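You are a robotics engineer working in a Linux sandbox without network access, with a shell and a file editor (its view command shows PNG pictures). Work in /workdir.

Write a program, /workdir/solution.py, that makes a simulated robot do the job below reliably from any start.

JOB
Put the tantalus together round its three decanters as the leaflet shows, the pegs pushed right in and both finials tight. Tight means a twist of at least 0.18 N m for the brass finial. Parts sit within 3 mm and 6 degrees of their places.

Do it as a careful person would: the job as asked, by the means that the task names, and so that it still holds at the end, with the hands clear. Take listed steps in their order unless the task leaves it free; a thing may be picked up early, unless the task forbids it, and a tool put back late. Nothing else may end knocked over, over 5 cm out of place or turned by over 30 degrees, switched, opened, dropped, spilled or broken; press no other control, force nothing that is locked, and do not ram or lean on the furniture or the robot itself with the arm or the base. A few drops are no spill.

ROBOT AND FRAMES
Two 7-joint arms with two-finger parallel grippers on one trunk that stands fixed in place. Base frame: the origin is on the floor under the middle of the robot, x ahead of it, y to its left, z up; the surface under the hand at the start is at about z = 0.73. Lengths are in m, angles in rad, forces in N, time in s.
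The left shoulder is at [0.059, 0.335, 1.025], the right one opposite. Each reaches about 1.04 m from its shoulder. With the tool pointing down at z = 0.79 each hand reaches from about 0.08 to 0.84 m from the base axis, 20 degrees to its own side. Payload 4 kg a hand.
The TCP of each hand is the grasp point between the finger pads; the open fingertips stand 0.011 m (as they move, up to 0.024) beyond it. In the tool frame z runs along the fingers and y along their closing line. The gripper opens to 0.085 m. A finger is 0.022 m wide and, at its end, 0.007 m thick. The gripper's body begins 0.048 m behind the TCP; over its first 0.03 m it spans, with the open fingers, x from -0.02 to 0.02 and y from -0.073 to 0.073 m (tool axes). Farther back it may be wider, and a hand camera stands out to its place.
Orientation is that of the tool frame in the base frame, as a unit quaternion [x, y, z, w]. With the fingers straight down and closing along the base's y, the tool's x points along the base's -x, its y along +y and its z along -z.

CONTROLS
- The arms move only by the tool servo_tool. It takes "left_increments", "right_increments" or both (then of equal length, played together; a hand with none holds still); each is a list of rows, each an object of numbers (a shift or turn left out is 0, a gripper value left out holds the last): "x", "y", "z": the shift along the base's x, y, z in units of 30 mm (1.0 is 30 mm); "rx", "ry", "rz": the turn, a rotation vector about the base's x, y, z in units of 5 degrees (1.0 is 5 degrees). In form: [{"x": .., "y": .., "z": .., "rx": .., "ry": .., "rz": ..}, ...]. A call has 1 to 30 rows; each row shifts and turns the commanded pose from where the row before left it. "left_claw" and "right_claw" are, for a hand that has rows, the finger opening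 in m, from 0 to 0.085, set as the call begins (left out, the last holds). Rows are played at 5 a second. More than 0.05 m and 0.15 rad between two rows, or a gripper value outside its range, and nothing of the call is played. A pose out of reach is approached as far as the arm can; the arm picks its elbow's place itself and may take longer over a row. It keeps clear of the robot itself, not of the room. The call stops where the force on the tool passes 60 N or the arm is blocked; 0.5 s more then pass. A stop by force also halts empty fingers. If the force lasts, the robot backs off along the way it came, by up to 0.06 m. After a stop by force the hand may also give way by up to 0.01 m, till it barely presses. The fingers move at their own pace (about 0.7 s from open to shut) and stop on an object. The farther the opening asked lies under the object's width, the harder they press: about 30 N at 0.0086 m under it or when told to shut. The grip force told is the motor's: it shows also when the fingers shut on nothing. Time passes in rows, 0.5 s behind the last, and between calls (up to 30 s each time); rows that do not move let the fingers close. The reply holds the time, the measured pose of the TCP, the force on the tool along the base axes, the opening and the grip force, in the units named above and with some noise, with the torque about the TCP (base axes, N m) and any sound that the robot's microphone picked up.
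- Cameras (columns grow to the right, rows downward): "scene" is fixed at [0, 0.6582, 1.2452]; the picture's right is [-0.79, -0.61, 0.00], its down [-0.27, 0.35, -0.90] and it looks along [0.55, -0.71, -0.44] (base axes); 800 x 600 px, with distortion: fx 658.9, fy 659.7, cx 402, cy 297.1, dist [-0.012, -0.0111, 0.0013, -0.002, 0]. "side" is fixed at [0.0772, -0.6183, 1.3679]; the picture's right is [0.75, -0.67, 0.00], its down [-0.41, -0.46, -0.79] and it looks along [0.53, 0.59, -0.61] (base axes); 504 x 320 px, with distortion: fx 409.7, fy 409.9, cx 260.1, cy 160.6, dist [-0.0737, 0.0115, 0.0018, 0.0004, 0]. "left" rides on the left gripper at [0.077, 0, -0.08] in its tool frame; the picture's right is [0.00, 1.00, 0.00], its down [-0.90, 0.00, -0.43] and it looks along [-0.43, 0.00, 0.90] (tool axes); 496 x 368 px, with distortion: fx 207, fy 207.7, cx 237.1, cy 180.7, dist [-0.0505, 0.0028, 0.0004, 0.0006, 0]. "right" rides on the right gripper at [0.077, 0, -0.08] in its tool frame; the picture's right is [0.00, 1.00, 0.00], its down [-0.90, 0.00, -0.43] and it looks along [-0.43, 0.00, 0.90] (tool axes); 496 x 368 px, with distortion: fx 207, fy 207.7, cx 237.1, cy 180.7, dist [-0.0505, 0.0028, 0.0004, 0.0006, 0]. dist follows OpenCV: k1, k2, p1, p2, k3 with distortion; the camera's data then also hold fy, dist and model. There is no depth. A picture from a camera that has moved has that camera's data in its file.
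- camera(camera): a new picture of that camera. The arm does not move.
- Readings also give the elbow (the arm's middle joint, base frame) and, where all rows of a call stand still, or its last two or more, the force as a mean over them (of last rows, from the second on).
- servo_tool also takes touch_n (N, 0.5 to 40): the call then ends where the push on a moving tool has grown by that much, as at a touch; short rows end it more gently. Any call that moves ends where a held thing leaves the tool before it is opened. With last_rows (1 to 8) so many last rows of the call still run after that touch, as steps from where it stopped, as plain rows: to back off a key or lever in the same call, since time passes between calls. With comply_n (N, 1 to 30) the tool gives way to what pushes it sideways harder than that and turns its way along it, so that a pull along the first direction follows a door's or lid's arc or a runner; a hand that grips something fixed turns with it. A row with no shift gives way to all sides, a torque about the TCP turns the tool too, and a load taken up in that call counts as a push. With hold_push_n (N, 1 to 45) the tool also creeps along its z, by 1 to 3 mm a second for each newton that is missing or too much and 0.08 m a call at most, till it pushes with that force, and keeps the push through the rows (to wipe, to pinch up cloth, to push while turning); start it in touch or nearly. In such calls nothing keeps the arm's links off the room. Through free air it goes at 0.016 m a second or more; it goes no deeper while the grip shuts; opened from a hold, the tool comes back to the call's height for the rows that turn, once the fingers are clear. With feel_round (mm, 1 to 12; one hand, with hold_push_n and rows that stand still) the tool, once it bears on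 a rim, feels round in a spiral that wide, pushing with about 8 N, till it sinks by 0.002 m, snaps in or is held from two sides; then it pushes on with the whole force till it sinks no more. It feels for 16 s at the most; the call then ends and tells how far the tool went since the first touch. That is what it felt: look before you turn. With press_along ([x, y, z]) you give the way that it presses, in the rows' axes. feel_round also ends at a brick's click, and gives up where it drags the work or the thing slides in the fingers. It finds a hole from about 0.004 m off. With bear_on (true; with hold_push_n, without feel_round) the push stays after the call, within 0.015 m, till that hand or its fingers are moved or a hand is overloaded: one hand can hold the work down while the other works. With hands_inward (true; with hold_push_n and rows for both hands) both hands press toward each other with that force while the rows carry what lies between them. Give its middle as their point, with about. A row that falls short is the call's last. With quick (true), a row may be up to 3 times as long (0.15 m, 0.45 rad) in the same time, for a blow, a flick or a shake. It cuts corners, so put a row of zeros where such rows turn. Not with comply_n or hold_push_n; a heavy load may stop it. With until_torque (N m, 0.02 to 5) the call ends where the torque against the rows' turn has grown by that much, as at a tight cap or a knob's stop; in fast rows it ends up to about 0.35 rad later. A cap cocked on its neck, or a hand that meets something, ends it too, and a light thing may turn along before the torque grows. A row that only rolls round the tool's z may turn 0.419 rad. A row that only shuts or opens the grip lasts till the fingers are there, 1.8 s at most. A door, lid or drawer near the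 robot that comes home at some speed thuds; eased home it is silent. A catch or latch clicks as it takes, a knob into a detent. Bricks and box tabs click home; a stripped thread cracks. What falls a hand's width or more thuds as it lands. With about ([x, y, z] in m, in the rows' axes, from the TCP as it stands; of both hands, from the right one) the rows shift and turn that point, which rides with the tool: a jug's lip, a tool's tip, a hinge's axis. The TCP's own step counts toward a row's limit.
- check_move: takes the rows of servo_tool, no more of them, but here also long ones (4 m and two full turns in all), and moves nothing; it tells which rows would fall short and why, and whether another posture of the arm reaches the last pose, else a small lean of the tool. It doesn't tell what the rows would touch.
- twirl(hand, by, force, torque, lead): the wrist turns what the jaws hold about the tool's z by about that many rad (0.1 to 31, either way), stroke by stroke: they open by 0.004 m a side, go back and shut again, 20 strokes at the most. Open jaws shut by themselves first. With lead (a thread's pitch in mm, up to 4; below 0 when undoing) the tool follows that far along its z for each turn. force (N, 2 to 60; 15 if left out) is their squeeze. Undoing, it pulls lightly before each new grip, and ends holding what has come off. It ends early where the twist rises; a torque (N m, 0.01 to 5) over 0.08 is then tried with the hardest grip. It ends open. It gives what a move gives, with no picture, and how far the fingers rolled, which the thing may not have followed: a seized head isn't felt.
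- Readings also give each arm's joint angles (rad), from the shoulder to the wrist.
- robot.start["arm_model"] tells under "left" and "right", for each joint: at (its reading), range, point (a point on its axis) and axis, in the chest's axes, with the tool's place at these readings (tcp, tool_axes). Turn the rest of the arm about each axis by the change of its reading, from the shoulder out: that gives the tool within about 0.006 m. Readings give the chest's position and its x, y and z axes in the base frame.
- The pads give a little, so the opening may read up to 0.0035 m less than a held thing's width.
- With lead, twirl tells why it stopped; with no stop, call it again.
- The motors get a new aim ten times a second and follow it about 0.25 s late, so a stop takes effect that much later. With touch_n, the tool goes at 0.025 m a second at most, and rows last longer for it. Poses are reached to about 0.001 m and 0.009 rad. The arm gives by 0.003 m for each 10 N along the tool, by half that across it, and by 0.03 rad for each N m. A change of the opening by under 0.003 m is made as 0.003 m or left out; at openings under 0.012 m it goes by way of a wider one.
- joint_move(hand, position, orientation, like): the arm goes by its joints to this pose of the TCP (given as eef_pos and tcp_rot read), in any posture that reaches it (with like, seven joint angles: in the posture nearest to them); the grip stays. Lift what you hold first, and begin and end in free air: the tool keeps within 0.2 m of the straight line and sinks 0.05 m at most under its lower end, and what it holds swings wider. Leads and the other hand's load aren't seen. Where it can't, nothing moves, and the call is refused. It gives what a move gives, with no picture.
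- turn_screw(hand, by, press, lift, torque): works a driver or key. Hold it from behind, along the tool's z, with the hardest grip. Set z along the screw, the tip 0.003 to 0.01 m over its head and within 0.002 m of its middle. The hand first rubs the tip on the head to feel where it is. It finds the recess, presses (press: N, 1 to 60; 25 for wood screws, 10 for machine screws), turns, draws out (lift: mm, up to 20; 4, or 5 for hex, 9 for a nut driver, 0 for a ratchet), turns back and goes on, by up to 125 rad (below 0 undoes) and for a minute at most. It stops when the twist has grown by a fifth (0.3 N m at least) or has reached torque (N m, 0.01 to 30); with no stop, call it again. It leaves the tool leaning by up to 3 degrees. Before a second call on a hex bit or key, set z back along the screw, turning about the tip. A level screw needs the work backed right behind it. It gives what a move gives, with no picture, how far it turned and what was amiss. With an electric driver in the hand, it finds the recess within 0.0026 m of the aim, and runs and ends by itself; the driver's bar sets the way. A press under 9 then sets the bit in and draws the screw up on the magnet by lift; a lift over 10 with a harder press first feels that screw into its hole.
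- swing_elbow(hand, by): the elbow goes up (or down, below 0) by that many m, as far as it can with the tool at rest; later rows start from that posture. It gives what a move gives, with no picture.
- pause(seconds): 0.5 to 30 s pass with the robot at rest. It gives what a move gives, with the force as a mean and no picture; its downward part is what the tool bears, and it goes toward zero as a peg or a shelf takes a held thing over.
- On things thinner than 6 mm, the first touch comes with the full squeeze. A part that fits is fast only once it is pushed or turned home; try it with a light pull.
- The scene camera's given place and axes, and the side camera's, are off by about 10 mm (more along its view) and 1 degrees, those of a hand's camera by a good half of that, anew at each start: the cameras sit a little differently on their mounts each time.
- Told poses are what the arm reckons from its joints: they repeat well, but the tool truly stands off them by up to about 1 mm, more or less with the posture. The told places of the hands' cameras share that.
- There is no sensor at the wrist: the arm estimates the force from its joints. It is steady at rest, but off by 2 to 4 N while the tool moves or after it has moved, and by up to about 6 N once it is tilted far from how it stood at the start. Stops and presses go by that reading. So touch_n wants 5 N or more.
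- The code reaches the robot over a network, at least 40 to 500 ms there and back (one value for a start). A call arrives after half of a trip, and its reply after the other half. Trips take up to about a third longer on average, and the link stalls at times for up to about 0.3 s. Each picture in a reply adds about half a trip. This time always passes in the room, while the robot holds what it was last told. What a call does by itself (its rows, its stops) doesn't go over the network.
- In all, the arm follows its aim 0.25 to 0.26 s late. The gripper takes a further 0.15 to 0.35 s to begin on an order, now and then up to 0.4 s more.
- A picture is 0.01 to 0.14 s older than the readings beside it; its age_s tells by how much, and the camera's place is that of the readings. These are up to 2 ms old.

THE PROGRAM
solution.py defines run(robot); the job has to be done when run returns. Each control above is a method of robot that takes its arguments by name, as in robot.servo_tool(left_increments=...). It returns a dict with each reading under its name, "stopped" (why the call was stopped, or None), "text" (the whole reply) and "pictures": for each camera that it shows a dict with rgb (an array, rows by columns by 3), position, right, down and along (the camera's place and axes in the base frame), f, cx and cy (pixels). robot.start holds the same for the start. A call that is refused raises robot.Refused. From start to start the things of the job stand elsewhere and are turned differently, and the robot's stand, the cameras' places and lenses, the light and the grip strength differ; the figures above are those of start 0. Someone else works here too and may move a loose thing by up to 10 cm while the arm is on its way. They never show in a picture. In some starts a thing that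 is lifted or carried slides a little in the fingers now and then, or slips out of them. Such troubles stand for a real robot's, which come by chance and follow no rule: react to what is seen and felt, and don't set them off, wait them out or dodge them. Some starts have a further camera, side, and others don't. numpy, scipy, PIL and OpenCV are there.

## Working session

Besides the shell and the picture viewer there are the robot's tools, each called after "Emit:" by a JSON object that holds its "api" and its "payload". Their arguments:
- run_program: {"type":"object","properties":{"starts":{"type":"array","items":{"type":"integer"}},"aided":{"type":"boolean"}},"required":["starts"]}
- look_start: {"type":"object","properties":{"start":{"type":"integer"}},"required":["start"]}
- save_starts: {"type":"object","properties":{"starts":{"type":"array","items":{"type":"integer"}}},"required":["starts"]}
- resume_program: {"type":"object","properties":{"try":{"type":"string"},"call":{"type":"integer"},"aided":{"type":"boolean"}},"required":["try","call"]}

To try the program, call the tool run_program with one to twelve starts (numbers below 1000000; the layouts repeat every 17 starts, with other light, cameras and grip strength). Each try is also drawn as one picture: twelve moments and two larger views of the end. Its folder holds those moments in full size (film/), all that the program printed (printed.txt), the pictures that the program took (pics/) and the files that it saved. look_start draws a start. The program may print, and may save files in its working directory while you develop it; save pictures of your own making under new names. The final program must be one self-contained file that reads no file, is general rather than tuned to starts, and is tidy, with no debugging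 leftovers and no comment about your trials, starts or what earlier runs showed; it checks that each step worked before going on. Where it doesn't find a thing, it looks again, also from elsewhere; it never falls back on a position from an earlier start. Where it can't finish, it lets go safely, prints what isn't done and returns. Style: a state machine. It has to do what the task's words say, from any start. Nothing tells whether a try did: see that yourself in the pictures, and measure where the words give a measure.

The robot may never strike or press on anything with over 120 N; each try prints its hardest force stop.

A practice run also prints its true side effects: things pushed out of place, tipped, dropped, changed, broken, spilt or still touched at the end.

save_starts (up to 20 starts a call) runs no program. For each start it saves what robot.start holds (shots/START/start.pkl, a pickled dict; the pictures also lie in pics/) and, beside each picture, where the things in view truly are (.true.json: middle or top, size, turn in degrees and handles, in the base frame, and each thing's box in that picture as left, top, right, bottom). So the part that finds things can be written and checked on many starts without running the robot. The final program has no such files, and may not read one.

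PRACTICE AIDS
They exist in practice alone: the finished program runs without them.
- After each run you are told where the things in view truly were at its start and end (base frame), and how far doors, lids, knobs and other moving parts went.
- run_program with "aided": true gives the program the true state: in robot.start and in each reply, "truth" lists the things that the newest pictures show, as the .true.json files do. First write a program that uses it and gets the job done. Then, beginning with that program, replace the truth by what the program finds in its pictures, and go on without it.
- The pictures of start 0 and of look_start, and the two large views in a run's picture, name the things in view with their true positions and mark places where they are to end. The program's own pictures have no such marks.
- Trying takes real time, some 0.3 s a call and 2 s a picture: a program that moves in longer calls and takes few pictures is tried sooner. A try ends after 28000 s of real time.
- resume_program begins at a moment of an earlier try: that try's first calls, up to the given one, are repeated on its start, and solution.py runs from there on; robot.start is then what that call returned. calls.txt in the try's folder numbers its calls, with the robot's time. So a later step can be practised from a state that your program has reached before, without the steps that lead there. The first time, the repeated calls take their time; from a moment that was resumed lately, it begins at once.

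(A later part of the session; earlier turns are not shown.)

```bash
cd /workdir && wc -l src/*.py && cat src/a_geometry.py src/b_vision.py
```

```text
   327 src/a_geometry.py
   232 src/b_vision.py
   263 src/c_search.py
   159 src/d_paths.py
   238 src/e_plans.py
   191 src/f_robot.py
   344 src/g_skills.py
   331 src/h_job.py
  2085 total
"""Put the tantalus together round its three decanters.

The hand cameras find the parts by their colours and shapes, a planner picks grips and
clear paths, and a state machine works through the steps of the leaflet.
"""
import functools
import itertools
from collections import Counter, namedtuple

import cv2
import numpy as np
from scipy.linalg import block_diag
from scipy.spatial.transform import Rotation

MM, DEG = 0.001, np.pi / 180
TABLE = 0.73
X, Y, Z = np.eye(3)
HANDS = ("left", "right")
OUTWARD = {"left": 1, "right": -1}


class Setback(Exception):
    """A step did not go as it should; the message tells how."""


# ---------------------------------------------------------------- frames

def turn(vector):
    """The 4x4 rotation, or stack of them, for a rotation vector."""
    vector = np.asarray(vector, float)
    T = np.tile(np.eye(4), vector.shape[:-1] + (1, 1))
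    T.reshape(-1, 4, 4)[:, :3, :3] = Rotation.from_rotvec(vector.reshape(-1, 3)).as_matrix()
    return T


def shift(vector):
    """The 4x4 translation, or stack of them, for a vector."""
    vector = np.asarray(vector, float)
    T = np.tile(np.eye(4), vector.shape[:-1] + (1, 1))
    T[..., :3, 3] = vector
    return T


def moved(T, motion):
    """A pose shifted by motion[:3] and turned by motion[3:] about its own origin."""
    result = turn(motion[3:]) @ T
    result[:3, 3] = T[:3, 3] + motion[:3]
    return result


def between(A, B):
    """The shift and the turn that lead from pose A to pose B."""
    return np.r_[B[:3, 3] - A[:3, 3], Rotation.from_matrix(B[:3, :3] @ A[:3, :3].T).as_rotvec()]


def apply(T, points):
    """Points carried by a pose, or by each pose of a stack."""
    return points @ np.swapaxes(T[..., :3, :3], -1, -2) + T[..., None, :3, 3]


def unit(vector):
    return vector / (np.linalg.norm(vector, axis=-1, keepdims=True) + 1e-12)


def grid(*axes):
    return np.stack(np.meshgrid(*axes, indexing="ij"), -1).reshape(-1, len(axes))


inv, norm = np.linalg.inv, np.linalg.norm
UPRIGHT, DOWN = np.eye(4), turn(Y * np.pi)


# ---------------------------------------------------------------- shapes
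# An edge sample is a point, its tangent and the normals of the two faces that meet there.
# A solid is a box (centre, half sizes) whose upright corners are rounded by a radius.

def line(a, b, face, other, pitch=6 * MM):
    count = int(np.clip(norm(b - a) / pitch, 2, 24))
    along = np.linspace(0, 1, 2 * count + 1)[1::2, None]
    return np.c_[a + along * (b - a), np.tile(np.r_[unit(b - a), face, other], (count, 1))]


def block_edges(centre, half):
    edges = []
    for i, a, b in itertools.product(range(3), (1, -1), (1, -1)):
        along, one, two = np.roll(np.eye(3), -i, 0) * [[0.92], [a], [b]]
        middle = centre + half * (one + two)
        edges.append(line(middle - half * along, middle + half * along, one, two))
    return np.vstack(edges)


def window(centre, u, v):
    """The rim of a rectangle of half sides u and v in a face whose normal is u x v."""
    centre, u, v = (np.array(a, float) * MM for a in (centre, u, v))
    face = unit(np.cross(u, v))
    return np.vstack([line(centre + a - 0.85 * b, centre + a + 0.85 * b, face, face)
                      for a, b in ((u, v), (-u, v), (v, u), (-v, u))])


def ring(centre, radius, face=Z):
    """A level circle that shows from the side of the given face."""
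    angles = np.linspace(0, 2 * np.pi, int(np.clip(radius * 1.2, 10, 24)), endpoint=False)
    out = np.c_[np.cos(angles), np.sin(angles), 0 * angles]
    faces = np.tile(face, (len(out), 2))
    return np.c_[(np.array(centre) + radius * out) * MM, np.cross(Z, out), faces]


def carried(T, edges):
    turned = edges.reshape(-1, 4, 3) @ T[:3, :3].T
    turned[:, 0] += T[:3, 3]
    return turned.reshape(-1, 12)


def hoops(T, heights, radii, count):
    """Points on circles round the z axis of a pose."""
    angles = np.linspace(0, 2 * np.pi, count, endpoint=False)
    return apply(T, np.vstack([np.c_[r * np.cos(angles), r * np.sin(angles), z + 0 * angles]
                               for z, r in zip(heights, radii)]))


def outline(clouds, eye):
    """The common outline, as seen from eye, of convex bodies that are given by their points."""
    ahead = unit(np.vstack(clouds).mean(0) - eye)
    across = unit(np.cross(ahead, (0.36, 0.48, 0.8)))
    sheet = np.c_[across, np.cross(ahead, across)]
    pieces, walls = [], []
    for points in clouds:
        flat = (points - eye) @ sheet / ((points - eye) @ ahead)[:, None]
        hull = cv2.convexHull((flat * 1000).astype(np.float32), returnPoints=False)[:, 0]
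        corners, middle = points[np.r_[hull, hull[0]]], points.mean(0)
        steps = np.diff(corners, axis=0)
        out = unit(np.cross(steps, corners[1:] - eye))
        out *= np.sign(out @ (eye - middle))[:, None]
        seen = np.r_[0, np.cumsum(norm(np.diff(unit(corners - eye), axis=0), axis=1))]
        count = int(np.clip(seen[-1] * norm(middle - eye) / (3 * MM), 20, 60))
        at = np.linspace(0, seen[-1], count, endpoint=False)
        k = np.searchsorted(seen, at, "right") - 1
        P = corners[k] + steps[k] * ((at - seen[k]) / (seen[k + 1] - seen[k]))[:, None]
        back = unit(eye - P)
        pieces.append(np.c_[P, np.cross(back, out[k]), unit(out[k] + back), unit(out[k] - back)])
        walls.append(out)
    for i, j in itertools.permutations(range(len(clouds)), 2):
        pieces[i] = pieces[i][((pieces[i][:, :3] - eye) @ walls[j].T).max(1) > 0.3 * MM]
    return np.vstack(pieces)


def solid_distance(points, solids):
    """Signed distances from points (..., 3) to solids (n, 7) in the same frame."""
    q = np.abs(points[..., None, :] - solids[:, :3]) - solids[:, 3:6]
    qx, qy = q[..., 0] + solids[:, 6], q[..., 1] + solids[:, 6]
    side = (np.hypot(np.maximum(qx, 0), np.maximum(qy, 0))
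            + np.minimum(np.maximum(qx, qy), 0) - solids[:, 6])
    end = q[..., 2]
    return np.hypot(np.maximum(side, 0), np.maximum(end, 0)) + np.minimum(np.maximum(side, end), 0)


class Shape:
    """A part's form in mm: blocks (centre, size), convex turned pieces and marks on faces.

    holes (x, y, radius, height of the floor) are sunk into the first block. rests lists how
    the part can lie on a level top, as turns from upright, the usual way first.
    """

    def __init__(self, blocks=(), turned=(), marks=(), holes=(), rests=((0, 0, 0),)):
        self.round, self.holes = not blocks, np.reshape(holes, (-1, 4)) * MM
        marks = [*marks, *(ring((x, y, blocks[0][1][2]), radius) for x, y, radius, _ in holes)]
        self.blocks = [(np.array(c) * MM, np.array(size) * MM / 2) for c, size in blocks]
        self.turned = [(T, np.array(profile) * MM) for T, profile in turned]
        self.clouds = [hoops(T, *profile.T, 48) for T, profile in self.turned]
        self.fixed_edges = np.vstack([np.zeros((0, 12)), *marks,
                                      *(block_edges(*block) for block in self.blocks)])
        solids = [np.r_[centre, half, 0] for centre, half in self.blocks]
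        for T, profile in self.turned:
            for (z0, r0), (z1, r1) in zip(profile, profile[1:]):
                slices = max(1, round(abs(r1 - r0) / (4 * MM)))
                for at in (np.arange(slices) + 0.5) / slices:
                    r = r0 + at * (r1 - r0)
                    half = np.abs(T[:3, :3] @ (r, r, (z1 - z0) / slices / 2))
                    centre = T[:3, 3] + T[:3, 2] * (z0 + at * (z1 - z0))
                    solids.append(np.r_[centre, half, r * round(abs(T[2, 2]))])
        self.solids = np.array(solids)
        self.low = (self.solids[:, :3] - self.solids[:, 3:6]).min(0)
        self.high = (self.solids[:, :3] + self.solids[:, 3:6]).max(0)
        self.middle, self.half = (self.low + self.high) / 2, (self.high - self.low) / 2
        self.skin = self.skin_points()
        self.spins = turn(np.outer(np.arange(0, 360, 15 if self.round else 180) * DEG, Z))
        self.rests = [turn(np.array(vector) * DEG) for vector in rests]
        for T in self.rests:
            T[:3, 3] = -T[:3, :3] @ self.middle
            T[2, 3] -= apply(T, self.skin)[:, 2].min()

    def skin_points(self):
        points = [block_edges(*block)[::2, :3] for block in self.blocks]
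        points += [centre + half * grid(*[(-1, 1)] * 3) for centre, half in self.blocks]
        for T, profile in self.turned:
            heights = np.union1d(profile[:, 0], np.arange(*profile[[0, -1], 0], 20 * MM))
            points.append(hoops(T, heights, np.interp(heights, *profile.T), 8))
        return np.vstack(points)

    def distance(self, points):
        gap = solid_distance(points, self.solids).min(-1)
        for x, y, radius, floor in self.holes:
            inside = radius - np.hypot(points[..., 0] - x, points[..., 1] - y)
            gap = np.maximum(gap, np.minimum(inside, points[..., 2] - floor))
        return gap

    @functools.cache
    def probes(self, colour):
        """Points that show the part's colour, and points close by that should not."""
        points = np.random.default_rng(0).uniform(self.low - 0.015, self.high + 0.015, (20000, 3))
        gap = self.distance(points)
        for x, y, radius, _ in self.holes:
            gap[norm(points[:, :2] - (x, y), axis=1) < radius] = 9 * MM
        inside = points[gap < -min(3 * MM, self.half.min() / 4)]
        around = points[abs(gap - 9 * MM) < 4 * MM]
        if colour == "seam":
            inside = self.fixed_edges[self.fixed_edges[:, 2] > self.high[2] - MM, :3]
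            around = np.vstack([inside * (0.6, 0.3, 1), inside * (1.5, 1.25, 1)])
        if colour == "paper":
            inside = grid([0], np.linspace(-0.2, 0.2, 41), (0.008, 0.018, 0.04))
            around = np.vstack([inside[::3] - (0.012, 0, 0.012), grid([0], (-0.22, 0.22), [0.01] * 10)])
        return inside[:160], around[:200]

    def like(self, pose, model):
        """A pose spun about the part's axis, as far as that changes nothing, to be like another."""
        R = pose[:3, :3].T @ model[:3, :3]
        angle = np.arctan2(R[1, 0] - R[0, 1], R[0, 0] + R[1, 1])
        return pose @ turn(Z * (angle if self.round else np.pi * round(angle / np.pi)))

    def spheres(self, frame=UPRIGHT):
        """The skin as spheres of no size, in a frame that is given in the part's own."""
        return np.c_[apply(inv(frame), self.skin), np.zeros(len(self.skin))]

    def edges(self, eye):
        """The edge samples for an eye at the given place in the part's frame."""
        if not self.clouds:
            return self.fixed_edges
        return np.vstack([self.fixed_edges, outline(self.clouds, eye)])


PLINTH_TOP, PLINTH_FRONT, POCKET_FLOOR, POCKET_PITCH = 34 * MM, 47.5 * MM, 20 * MM, 72 * MM
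POST_SPAN, PEG_HEIGHT, PEG_HEAD, PEG_LENGTH = 128 * MM, 19.5 * MM, 16 * MM, 88 * MM
TENON, POST_TOP, STUD_TOP, BAR_THICK = 27 * MM, 186 * MM, 211 * MM, 13.5 * MM
NECK_TOP, PLUG = 134 * MM, 17 * MM

PLINTH = Shape(
    blocks=[((0, 0, 16.85), (303.6, 94.7, 33.7))],
    holes=[(x, 0, 30.5, 20) for x in (-72, 0, 72)],
    marks=[*(window((x, 0, 33.7), (9.9, 0, 0), (0, 18.9, 0)) for x in (-128, 128)),
           *(window((x, -47.4, 19.5), (3.9, 0, 0), (0, 0, 3.9)) for x in (-128, 128)),
           window((0, -47.4, 17.5), (45, 0, 0), (0, 0, 8))])
POST = Shape(
    blocks=[((0, 0, 13.7), (17.6, 36.2, 26.6)), ((0, 0, 106.4), (24.6, 45, 158.8))],
    turned=[(UPRIGHT, [(186, 2.75), (211, 2.75)])],
    marks=[window((0, y, 12.5), (3.9, 0, 0), (0, 0, -3.9 * np.sign(y))) for y in (-18, 18)],
    rests=[(90, 0, 0), (0, 90, 0)])
BAR = Shape(
    blocks=[((0, 0, 6.75), (292, 37.5, 13.5))],
    turned=[(shift(Z * 49.7 * MM) @ turn(Y * np.pi / 2), [(-34, 5.8), (34, 5.8)]),
            *((shift(X * x * MM), [(13.5, 5.8), (40, 5.8)]) for x in (-45, 45))],
    holes=[(x, 0, 4, -4) for x in (-128, 128)],
    rests=[(0, 0, 0), (90, 0, 0), (109, 0, 0)])
PEG = Shape(
    turned=[(UPRIGHT, [(0, 6.4), (1.2, 7.6), (14.8, 7.6)]),
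            (UPRIGHT, [(14.8, 3.45), (84, 3.45), (87.7, 2)])],
    rests=[(0, 93.6, 0), (0, 0, 0)])
DECANTER = Shape(
    turned=[(UPRIGHT, [(0, 28), (3, 28.8), (83, 28.8), (107, 14.4)]),
            (UPRIGHT, [(107, 14.4), (134, 14.4)])],
    marks=[ring((0, 0, 134), 10.5)],
    rests=[(0, 0, 0), (0, 90, 0)])
STOPPER = Shape(
    turned=[(UPRIGHT, [(0, 7.8), (18, 9.1)]), (UPRIGHT, [(18, 12.5), (21, 12.5)]),
            (UPRIGHT, [(22, 5), (32, 14.5), (43.5, 14.5), (52, 7.8)])],
    rests=[(0, 0, 0), (0, 80, 0), (0, 115, 0), (0, 180, 0)])
FINIAL = Shape(
    turned=[(UPRIGHT, [(0, 7), (6.2, 7)]), (UPRIGHT, [(6.2, 13), (16.4, 13), (19, 10.7)]),
            (UPRIGHT, [(19, 8), (26, 3)])],
    marks=[ring((0, 0, 19), 8)],
    rests=[(0, 0, 0), (0, 48, 0), (0, 90, 0), (0, 138, 0)])
PEG_REST = Shape(blocks=[((0, 0, 8.9), (59.4, 99.4, 17.8))],
                 marks=[window((0, y, 17.8), (29.7, 0, 0), (0, 3.5, 0)) for y in (-28, 28)])
RACK = Shape(blocks=[((0, 0, 12.8), (49.5, 169.5, 25.6))],
             holes=[(0, y, 10, 15) for y in (-55, 0, 55)])
LEAFLET = Shape(blocks=[((0, 0, 163), (4, 420, 326))], rests=[(0, 36, 0)])
HAND = Shape(
    blocks=[((0, 0, -8), (24, 70, 64)), ((0, 0, -65), (44, 146, 70)), ((70, 0, -125), (60, 90, 90))],
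    turned=[(UPRIGHT, [(-360, 50), (-90, 50)])])


class Part:
    """A thing on the table: its pose is in the base frame, None as long as it is not found."""

    def __init__(self, name, shape, colour=None, pose=None):
        self.name, self.shape, self.colour, self.pose = name, shape, colour, pose
        self.sure, self.slot = False, None
        self.tried, self.snags = Counter(), 0

    @property
    def centre(self):
        return apply(self.pose, self.shape.middle)[0]


def tip_reach(width):
    """How far the fingertips stand beyond the TCP: they swing forward as the jaws shut."""
    return min(np.sqrt(0.05715 ** 2 - (width / 2 - 0.0049) ** 2) - 0.032, 0.0243)


@functools.lru_cache(64)
def hand_spheres(width):
    """The hand at an opening as spheres (x, y, z, radius) in the tool frame."""
    w, tip = width / MM / 2, tip_reach(width) / MM
    elbow = -63 - 24 * width / 0.085
    finger = [(x, w + 3.6, tip - s, 3.8) for x in (-7.2, 0, 7.2) for s in (3.8, 11, 19, 27, 34)]
    finger += [(x, w + y, tip - s, r) for x in (-6, 6)
               for y, s, r in ((7.5, 24, 5), (10, 33, 7), (15, 42, 8), (24, 51, 9))]
    for at in (0.25, 0.5, 0.75, 1):
        finger += [(x, (w + 25) * (1 - at) + 60 * at, (tip - 51) * (1 - at) + elbow * at, 12)
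                   for x in (-5, 5)]
    for at in (0.05, 0.35, 0.65):
        finger += [(x, (w + 8) * (1 - at) + 13 * at, (tip - 45) * (1 - at) - 77 * at, 7)
                   for x in (-13, 13)]
    side = finger + [(14, 13, -57, 8), (-14, 13, -57, 8), (0, 18, -69, 21), (0, 42, -82, 21),
                     (82, 9, -95, 19), (-41, 9, -94, 17), (-41, 9, -108, 17), (58, 28, -149, 20)]
    body = [(0, 0, -z, 42) for z in (118, 145, 175, 205)] + [(0, 0, -z, 52) for z in (255, 310)]
    body += [(52, 0, -112, 12), (60, 0, -149, 20)]
    return np.array(side + [(x, -y, z, r) for x, y, z, r in side] + body) * MM


# ---------------------------------------------------------------- pictures

def camera_pose(picture):
    pose = shift(picture["position"])
    axes = np.c_[picture["right"], picture["down"], picture["along"]]
    pose[:3, :3] = Rotation.from_matrix(axes).as_matrix()
    return pose


COLOURS = ("wood", "brass", "red", "green", "blue", "paper", "table", "seam")
LINEAR = np.linspace(0, 1, 256, dtype=np.float32) ** 2.2


def ramp(x, off, on):
    return np.clip((x - off) / (on - off), 0, 1)


def colour_maps(light):
    """How much each pixel looks like each of COLOURS, given its light relative to the table's.

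    A seam is an edge between two faces of pale wood. The last map tells how far a pixel
    can be trusted: not where it is black or glaring.
    """
    r, g, b = np.moveaxis(np.log(cv2.GaussianBlur(light, (0, 0), 0.7) + 0.012), -1, 0)
    level, red, blue = (r + g + b) / 3, r - g, b - g
    warm, yellow = red + 0.1 * level.clip(max=0), 0.17 * level.clip(max=0) - blue
    table = ramp(abs(warm), 0.25, 0.15) * ramp(abs(yellow), 0.4, 0.25)
    slope = np.hypot(*np.gradient(level))
    maps = [ramp(warm, 0.15, 0.3) * ramp(red, 1.25, 1) * ramp(blue, -1.3, -1) * ramp(blue, 0.3, 0.1),
            ramp(yellow - 0.6 * red.clip(0), 0.15, 0.45) * ramp(red, -0.35, -0.15),
            ramp(red, 0.95, 1.3) * ramp(blue, 0.55, 0.35),
            ramp(red, -0.35, -0.7) * ramp(blue, -0.15, -0.45),
            ramp(blue, 0.45, 0.85) * ramp(level, -0.6, -1) * ramp(red, 0.4, 0.2),
            ramp(blue, 0.2, 0.4) * ramp(level, -1.6, -1.1) * ramp(red, 0, -0.15),
            table * ramp(level, -1.4, -0.9),
            ramp(slope, 0.04, 0.2) * cv2.erode(table * ramp(level, -2.6, -2), np.ones((5, 5))),
            ramp(level, -4, -3.3) * ramp(level, 1, 0.6).clip(0.2)]
    return np.dstack(maps)


class View:
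    """A picture of a hand camera, with the tool's pose and opening at that moment."""

    def __init__(self, picture, mount, tool, width):
        self.told, self.mount, self.tool = camera_pose(picture), mount, tool
        self.focal = np.array([picture["f"], picture.get("fy", picture["f"])])
        self.centre = np.array([picture["cx"], picture["cy"]])
        self.dist = picture.get("dist", (0,) * 5)
        self.rgb = np.ascontiguousarray(picture["rgb"], np.uint8)
        self.open = self.past_the_hand(width)
        self.colours = None

    def sort_colours(self, table_light):
        """Keep the colour maps, each weighted by the last, which is the trust in a pixel."""
        maps = colour_maps(self.light / table_light)
        maps[..., -1] *= self.open
        maps[..., :-1] *= maps[..., -1:]
        self.colours = (maps * 255).astype(np.uint8)

    @property
    def light(self):
        return cv2.LUT(self.rgb, LINEAR)

    @property
    def pose(self):
        return self.told @ self.mount

    def project(self, points):
        """Pixel places of points in the base frame; what is not ahead lands far outside."""
        pose = self.pose
        local = (points - pose[:3, 3]) @ pose[:3, :3]
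        depth = np.maximum(local[..., 2], 1e-3)
        x, y = local[..., 0] / depth, local[..., 1] / depth
        rr = np.minimum(x * x + y * y, 4)
        k1, k2, p1, p2, k3 = self.dist
        gain = 1 + rr * (k1 + rr * (k2 + rr * k3))
        pixels = np.stack([x * gain + 2 * p1 * x * y + p2 * (rr + 2 * x * x),
                           y * gain + 2 * p2 * x * y + p1 * (rr + 2 * y * y)], -1)
        return np.where(local[..., 2:] > 0.02, pixels * self.focal + self.centre, -1e4)

    def past_the_hand(self, width):
        """The mask of the pixels that the hand's own fingers leave free."""
        mask = np.zeros(self.rgb.shape[:2], np.uint8)
        mask[4:-4, 4:-4] = 1
        spheres = hand_spheres(width)
        spheres = spheres[(spheres[:, 2] > -0.09) & (np.abs(spheres[:, 0]) < 0.02)]
        centres = apply(self.tool, spheres[:, :3])
        depths = (centres - self.pose[:3, 3]) @ self.pose[:3, 2]
        for pixel, radius in zip(self.project(centres), spheres[:, 3] / depths * self.focal[0]):
            if np.abs(pixel).max() < 2000:
                cv2.circle(mask, tuple(np.round(pixel).astype(int)), int(radius * 1.1 + 2.5), 0, -1)
        return mask

    @staticmethod
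    def sample(image, pixels, how=cv2.INTER_LINEAR):
        """The image's values at pixel places (n, m, 2), zero outside it."""
        return cv2.remap(image, pixels.astype(np.float32), None, how)

    def shows(self, points, pixels, others=(), slack=1.5 * MM):
        """Which points are in the picture, neither behind the hand nor behind another part."""
        seen = self.sample(self.open, pixels[None], cv2.INTER_NEAREST)[0] > 0
        eye = self.pose[:3, 3]
        sight = unit(points - eye)
        for part in others:
            if (norm(np.cross(sight, part.centre - eye), axis=1)[seen] < norm(part.shape.half)).any():
                seen &= ~hidden(points, eye, part.shape.solids, part.pose, slack)
        return seen


def hidden(points, eye, solids, pose, slack):
    """Which points lie behind solids at a pose, these taken to be larger by a slack."""
    eye = apply(inv(pose), eye)
    rays = apply(inv(pose), points)[:, None] - eye + 1e-9
    half = solids[:, 3:6] + slack
    half[:, :2] -= 0.15 * solids[:, 6:]
    ends = [(solids[:, :3] + side * np.maximum(half, 0) - eye) / rays for side in (-1, 1)]
    enter, leave = np.minimum(*ends).max(-1), np.maximum(*ends).min(-1)
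    before = 1 - (3 * MM + 2 * max(slack, 0)) / norm(rays, axis=-1)
    return ((enter < leave) & (leave > 0) & (enter < before)).any(1)


class Trace:
    """The visible edge samples of a shape in a view, and the picture's contrast across them."""

    STEP = 0.5

    def __init__(self, view, shape, pose, others, reach):
        eye = view.pose[:3, 3]
        edges = carried(pose, shape.edges(apply(inv(pose), eye)[0]))
        back = unit(eye - edges[:, :3])
        one, two = (back * edges[:, 6:9]).sum(1), (back * edges[:, 9:12]).sum(1)
        keep = (np.maximum(one, two) > 0.15) & (np.minimum(abs(one), abs(two)) > 0.08)
        keep &= view.shows(edges[:, :3], view.project(edges[:, :3]), others)
        keep &= ~hidden(edges[:, :3], eye, shape.solids[:len(shape.blocks)], pose, -0.7 * MM)
        edges, self.outline = edges[keep], (one * two < 0)[keep]
        self.local = apply(inv(pose), edges[:, :3])
        self.pixels = view.project(edges[:, :3])
        along = unit(view.project(edges[:, :3] + 1e-4 * edges[:, 3:6]) - self.pixels)
        self.normal = along[:, ::-1] * (-1, 1)
        outward = view.project(edges[:, :3] + 1e-4 * (edges[:, 6:9] + edges[:, 9:12])) - self.pixels
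        self.normal *= np.where((outward * self.normal).sum(1) < 0, -1, 1)[:, None]
        self.offsets = np.arange(-reach - 1, reach + 1.01, self.STEP)
        self.contrast = np.zeros((len(edges), len(self.offsets)))
        if len(edges):
            steps = np.arange(-reach - 2, reach + 2.01, self.STEP)
            across = self.pixels[:, None] + steps[:, None] * self.normal[:, None]
            image = view.light
            light = sum(view.sample(image, across + k * along[:, None], cv2.INTER_CUBIC)
                        for k in (-1, 0, 1)).clip(0) / 3
            self.rise = norm(light[:, 4:] - light[:, :-4], axis=2)
            level = (light[:, 4:] + light[:, :-4]).mean(2) / 2
            self.contrast = self.rise / (level + 0.004) ** 0.75

    def best_slide(self, reach):
        """The shift in the picture that lays the most samples on edges."""
        slides = grid(*[np.arange(-reach, reach + 0.1)] * 2)
        slides = slides[norm(slides, axis=1) <= reach]
        columns = np.round((slides @ self.normal.T - self.offsets[0]) / self.STEP).astype(int)
        found = np.sqrt(np.minimum(self.contrast, 1))[np.arange(len(self.normal)), columns].mean(1)
        return slides[np.argmax(found * (1 - 0.1 * (norm(slides, axis=1) / reach) ** 2))]

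    def match(self, spread, slide=(0, 0)):
        """For each sample the offset to the likeliest edge near it, and that edge's weight."""
        rise = self.rise
        peak = np.zeros(rise.shape, bool)
        peak[:, 1:-1] = (rise[:, 1:-1] >= rise[:, :-2]) & (rise[:, 1:-1] > rise[:, 2:])
        away = self.offsets - (self.normal @ slide)[:, None]
        merit = peak * np.minimum(self.contrast, 0.6) * np.exp(-0.5 * (away / spread) ** 2)
        rows, k = np.arange(len(rise)), merit.argmax(1).clip(1, rise.shape[1] - 2)
        a, b, c = rise[rows, k - 1], rise[rows, k], rise[rows, k + 1]
        offset = self.offsets[k] + self.STEP * 0.5 * (a - c) / np.minimum(a - 2 * b + c, -1e-9)
        weight = np.clip((self.contrast[rows, k] - 0.06) / 0.25, 0, 1) * (merit[rows, k] > 0.01)
        return np.where(weight > 0, offset, 0), weight


def doubt(sizes, axes=UPRIGHT):
    """How firmly a pose is known, from its likely errors (mm, degrees) along some axes."""
    both = np.kron(np.eye(2), axes[:3, :3])
    return both @ np.diag(1 / (np.array(sizes) * np.repeat((MM, DEG), 3)) ** 2) @ both.T


LEVEL, PROPPED = doubt((15, 15, 0.3, 0.15, 0.15, 8)), doubt((6, 6, 4, 8, 8, 8))
MOUNTED = doubt((5, 5, 7, 0.6, 0.6, 0.6))


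def fit_edges(views, shape, pose, firmness, others, reach, mounts=()):
    """Lay a shape on the edges in the views, up to reach pixels from where a pose puts it.

    The camera mounts that are listed are corrected along the way. Gives the pose and the
    share of the shape's edges that were found.
    """
    back = shift(-shape.middle)
    now = first = pose @ inv(back)
    size, swell = 7 + 6 * len(mounts), 0.0
    spreads = [s for s in (2.5, 2.0, 1.5, 1.2, 1.0) if s <= reach]
    for spread in spreads:
        sliding = spread == spreads[0] and reach > 3
        matches = []
        for view in views:
            trace = Trace(view, shape, now @ back, others, reach + 3 if sliding else 5)
            if len(trace.local) >= 6:
                offset, weight = trace.match(spread, trace.best_slide(reach) if sliding else (0, 0))
                matches.append((view, trace, trace.pixels + offset[:, None] * trace.normal, weight))
        for again in range(3):
            H, g = np.zeros((size, size)), np.zeros(size)
            hits = samples = 0
            for view, trace, target, weight in matches:
                P = apply(now @ back, trace.local)
                pixels = view.project(P + np.r_[np.zeros((1, 3)), 1e-5 * np.eye(3)][:, None])
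                across = ((pixels - target) * trace.normal).sum(-1)
                error, slope = across[0] + swell * trace.outline, (across[1:] - across[0]).T / 1e-5
                J = np.zeros((len(P), size))
                J[:, :7] = np.c_[slope, np.cross(P - now[:3, 3], slope), trace.outline]
                for k, mount in enumerate(mounts):
                    if mount is view.mount:
                        lever, axes = np.cross(P - view.pose[:3, 3], slope), view.told[:3, :3]
                        J[:, 7 + 6 * k:13 + 6 * k] = -np.c_[slope @ axes, lever @ axes]
                scale = reach if sliding and not again else 0.45 * spread
                trust = weight / (1 + (error / scale) ** 2) / (0.15 + 0.01 * len(P))
                H += J.T @ (J * trust[:, None])
                g += J.T @ (trust * error)
                hits += ((weight > 0.2) & (abs(error) < 0.8)).sum()
                samples += len(P)
            prior = block_diag(firmness, 1 / 0.4 ** 2, *(MOUNTED for _ in mounts))
            strayed = np.hstack([between(first, now), swell, *(between(UPRIGHT, m) for m in mounts)])
            step = -np.linalg.solve(H + prior, g + prior @ strayed)
            now, swell = moved(now, step[:6]), swell + step[6]
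            for mount, motion in zip(mounts, step[7:].reshape(-1, 6)):
                mount[:] = moved(mount, motion)
    return now @ back, hits / max(samples, 1)
```

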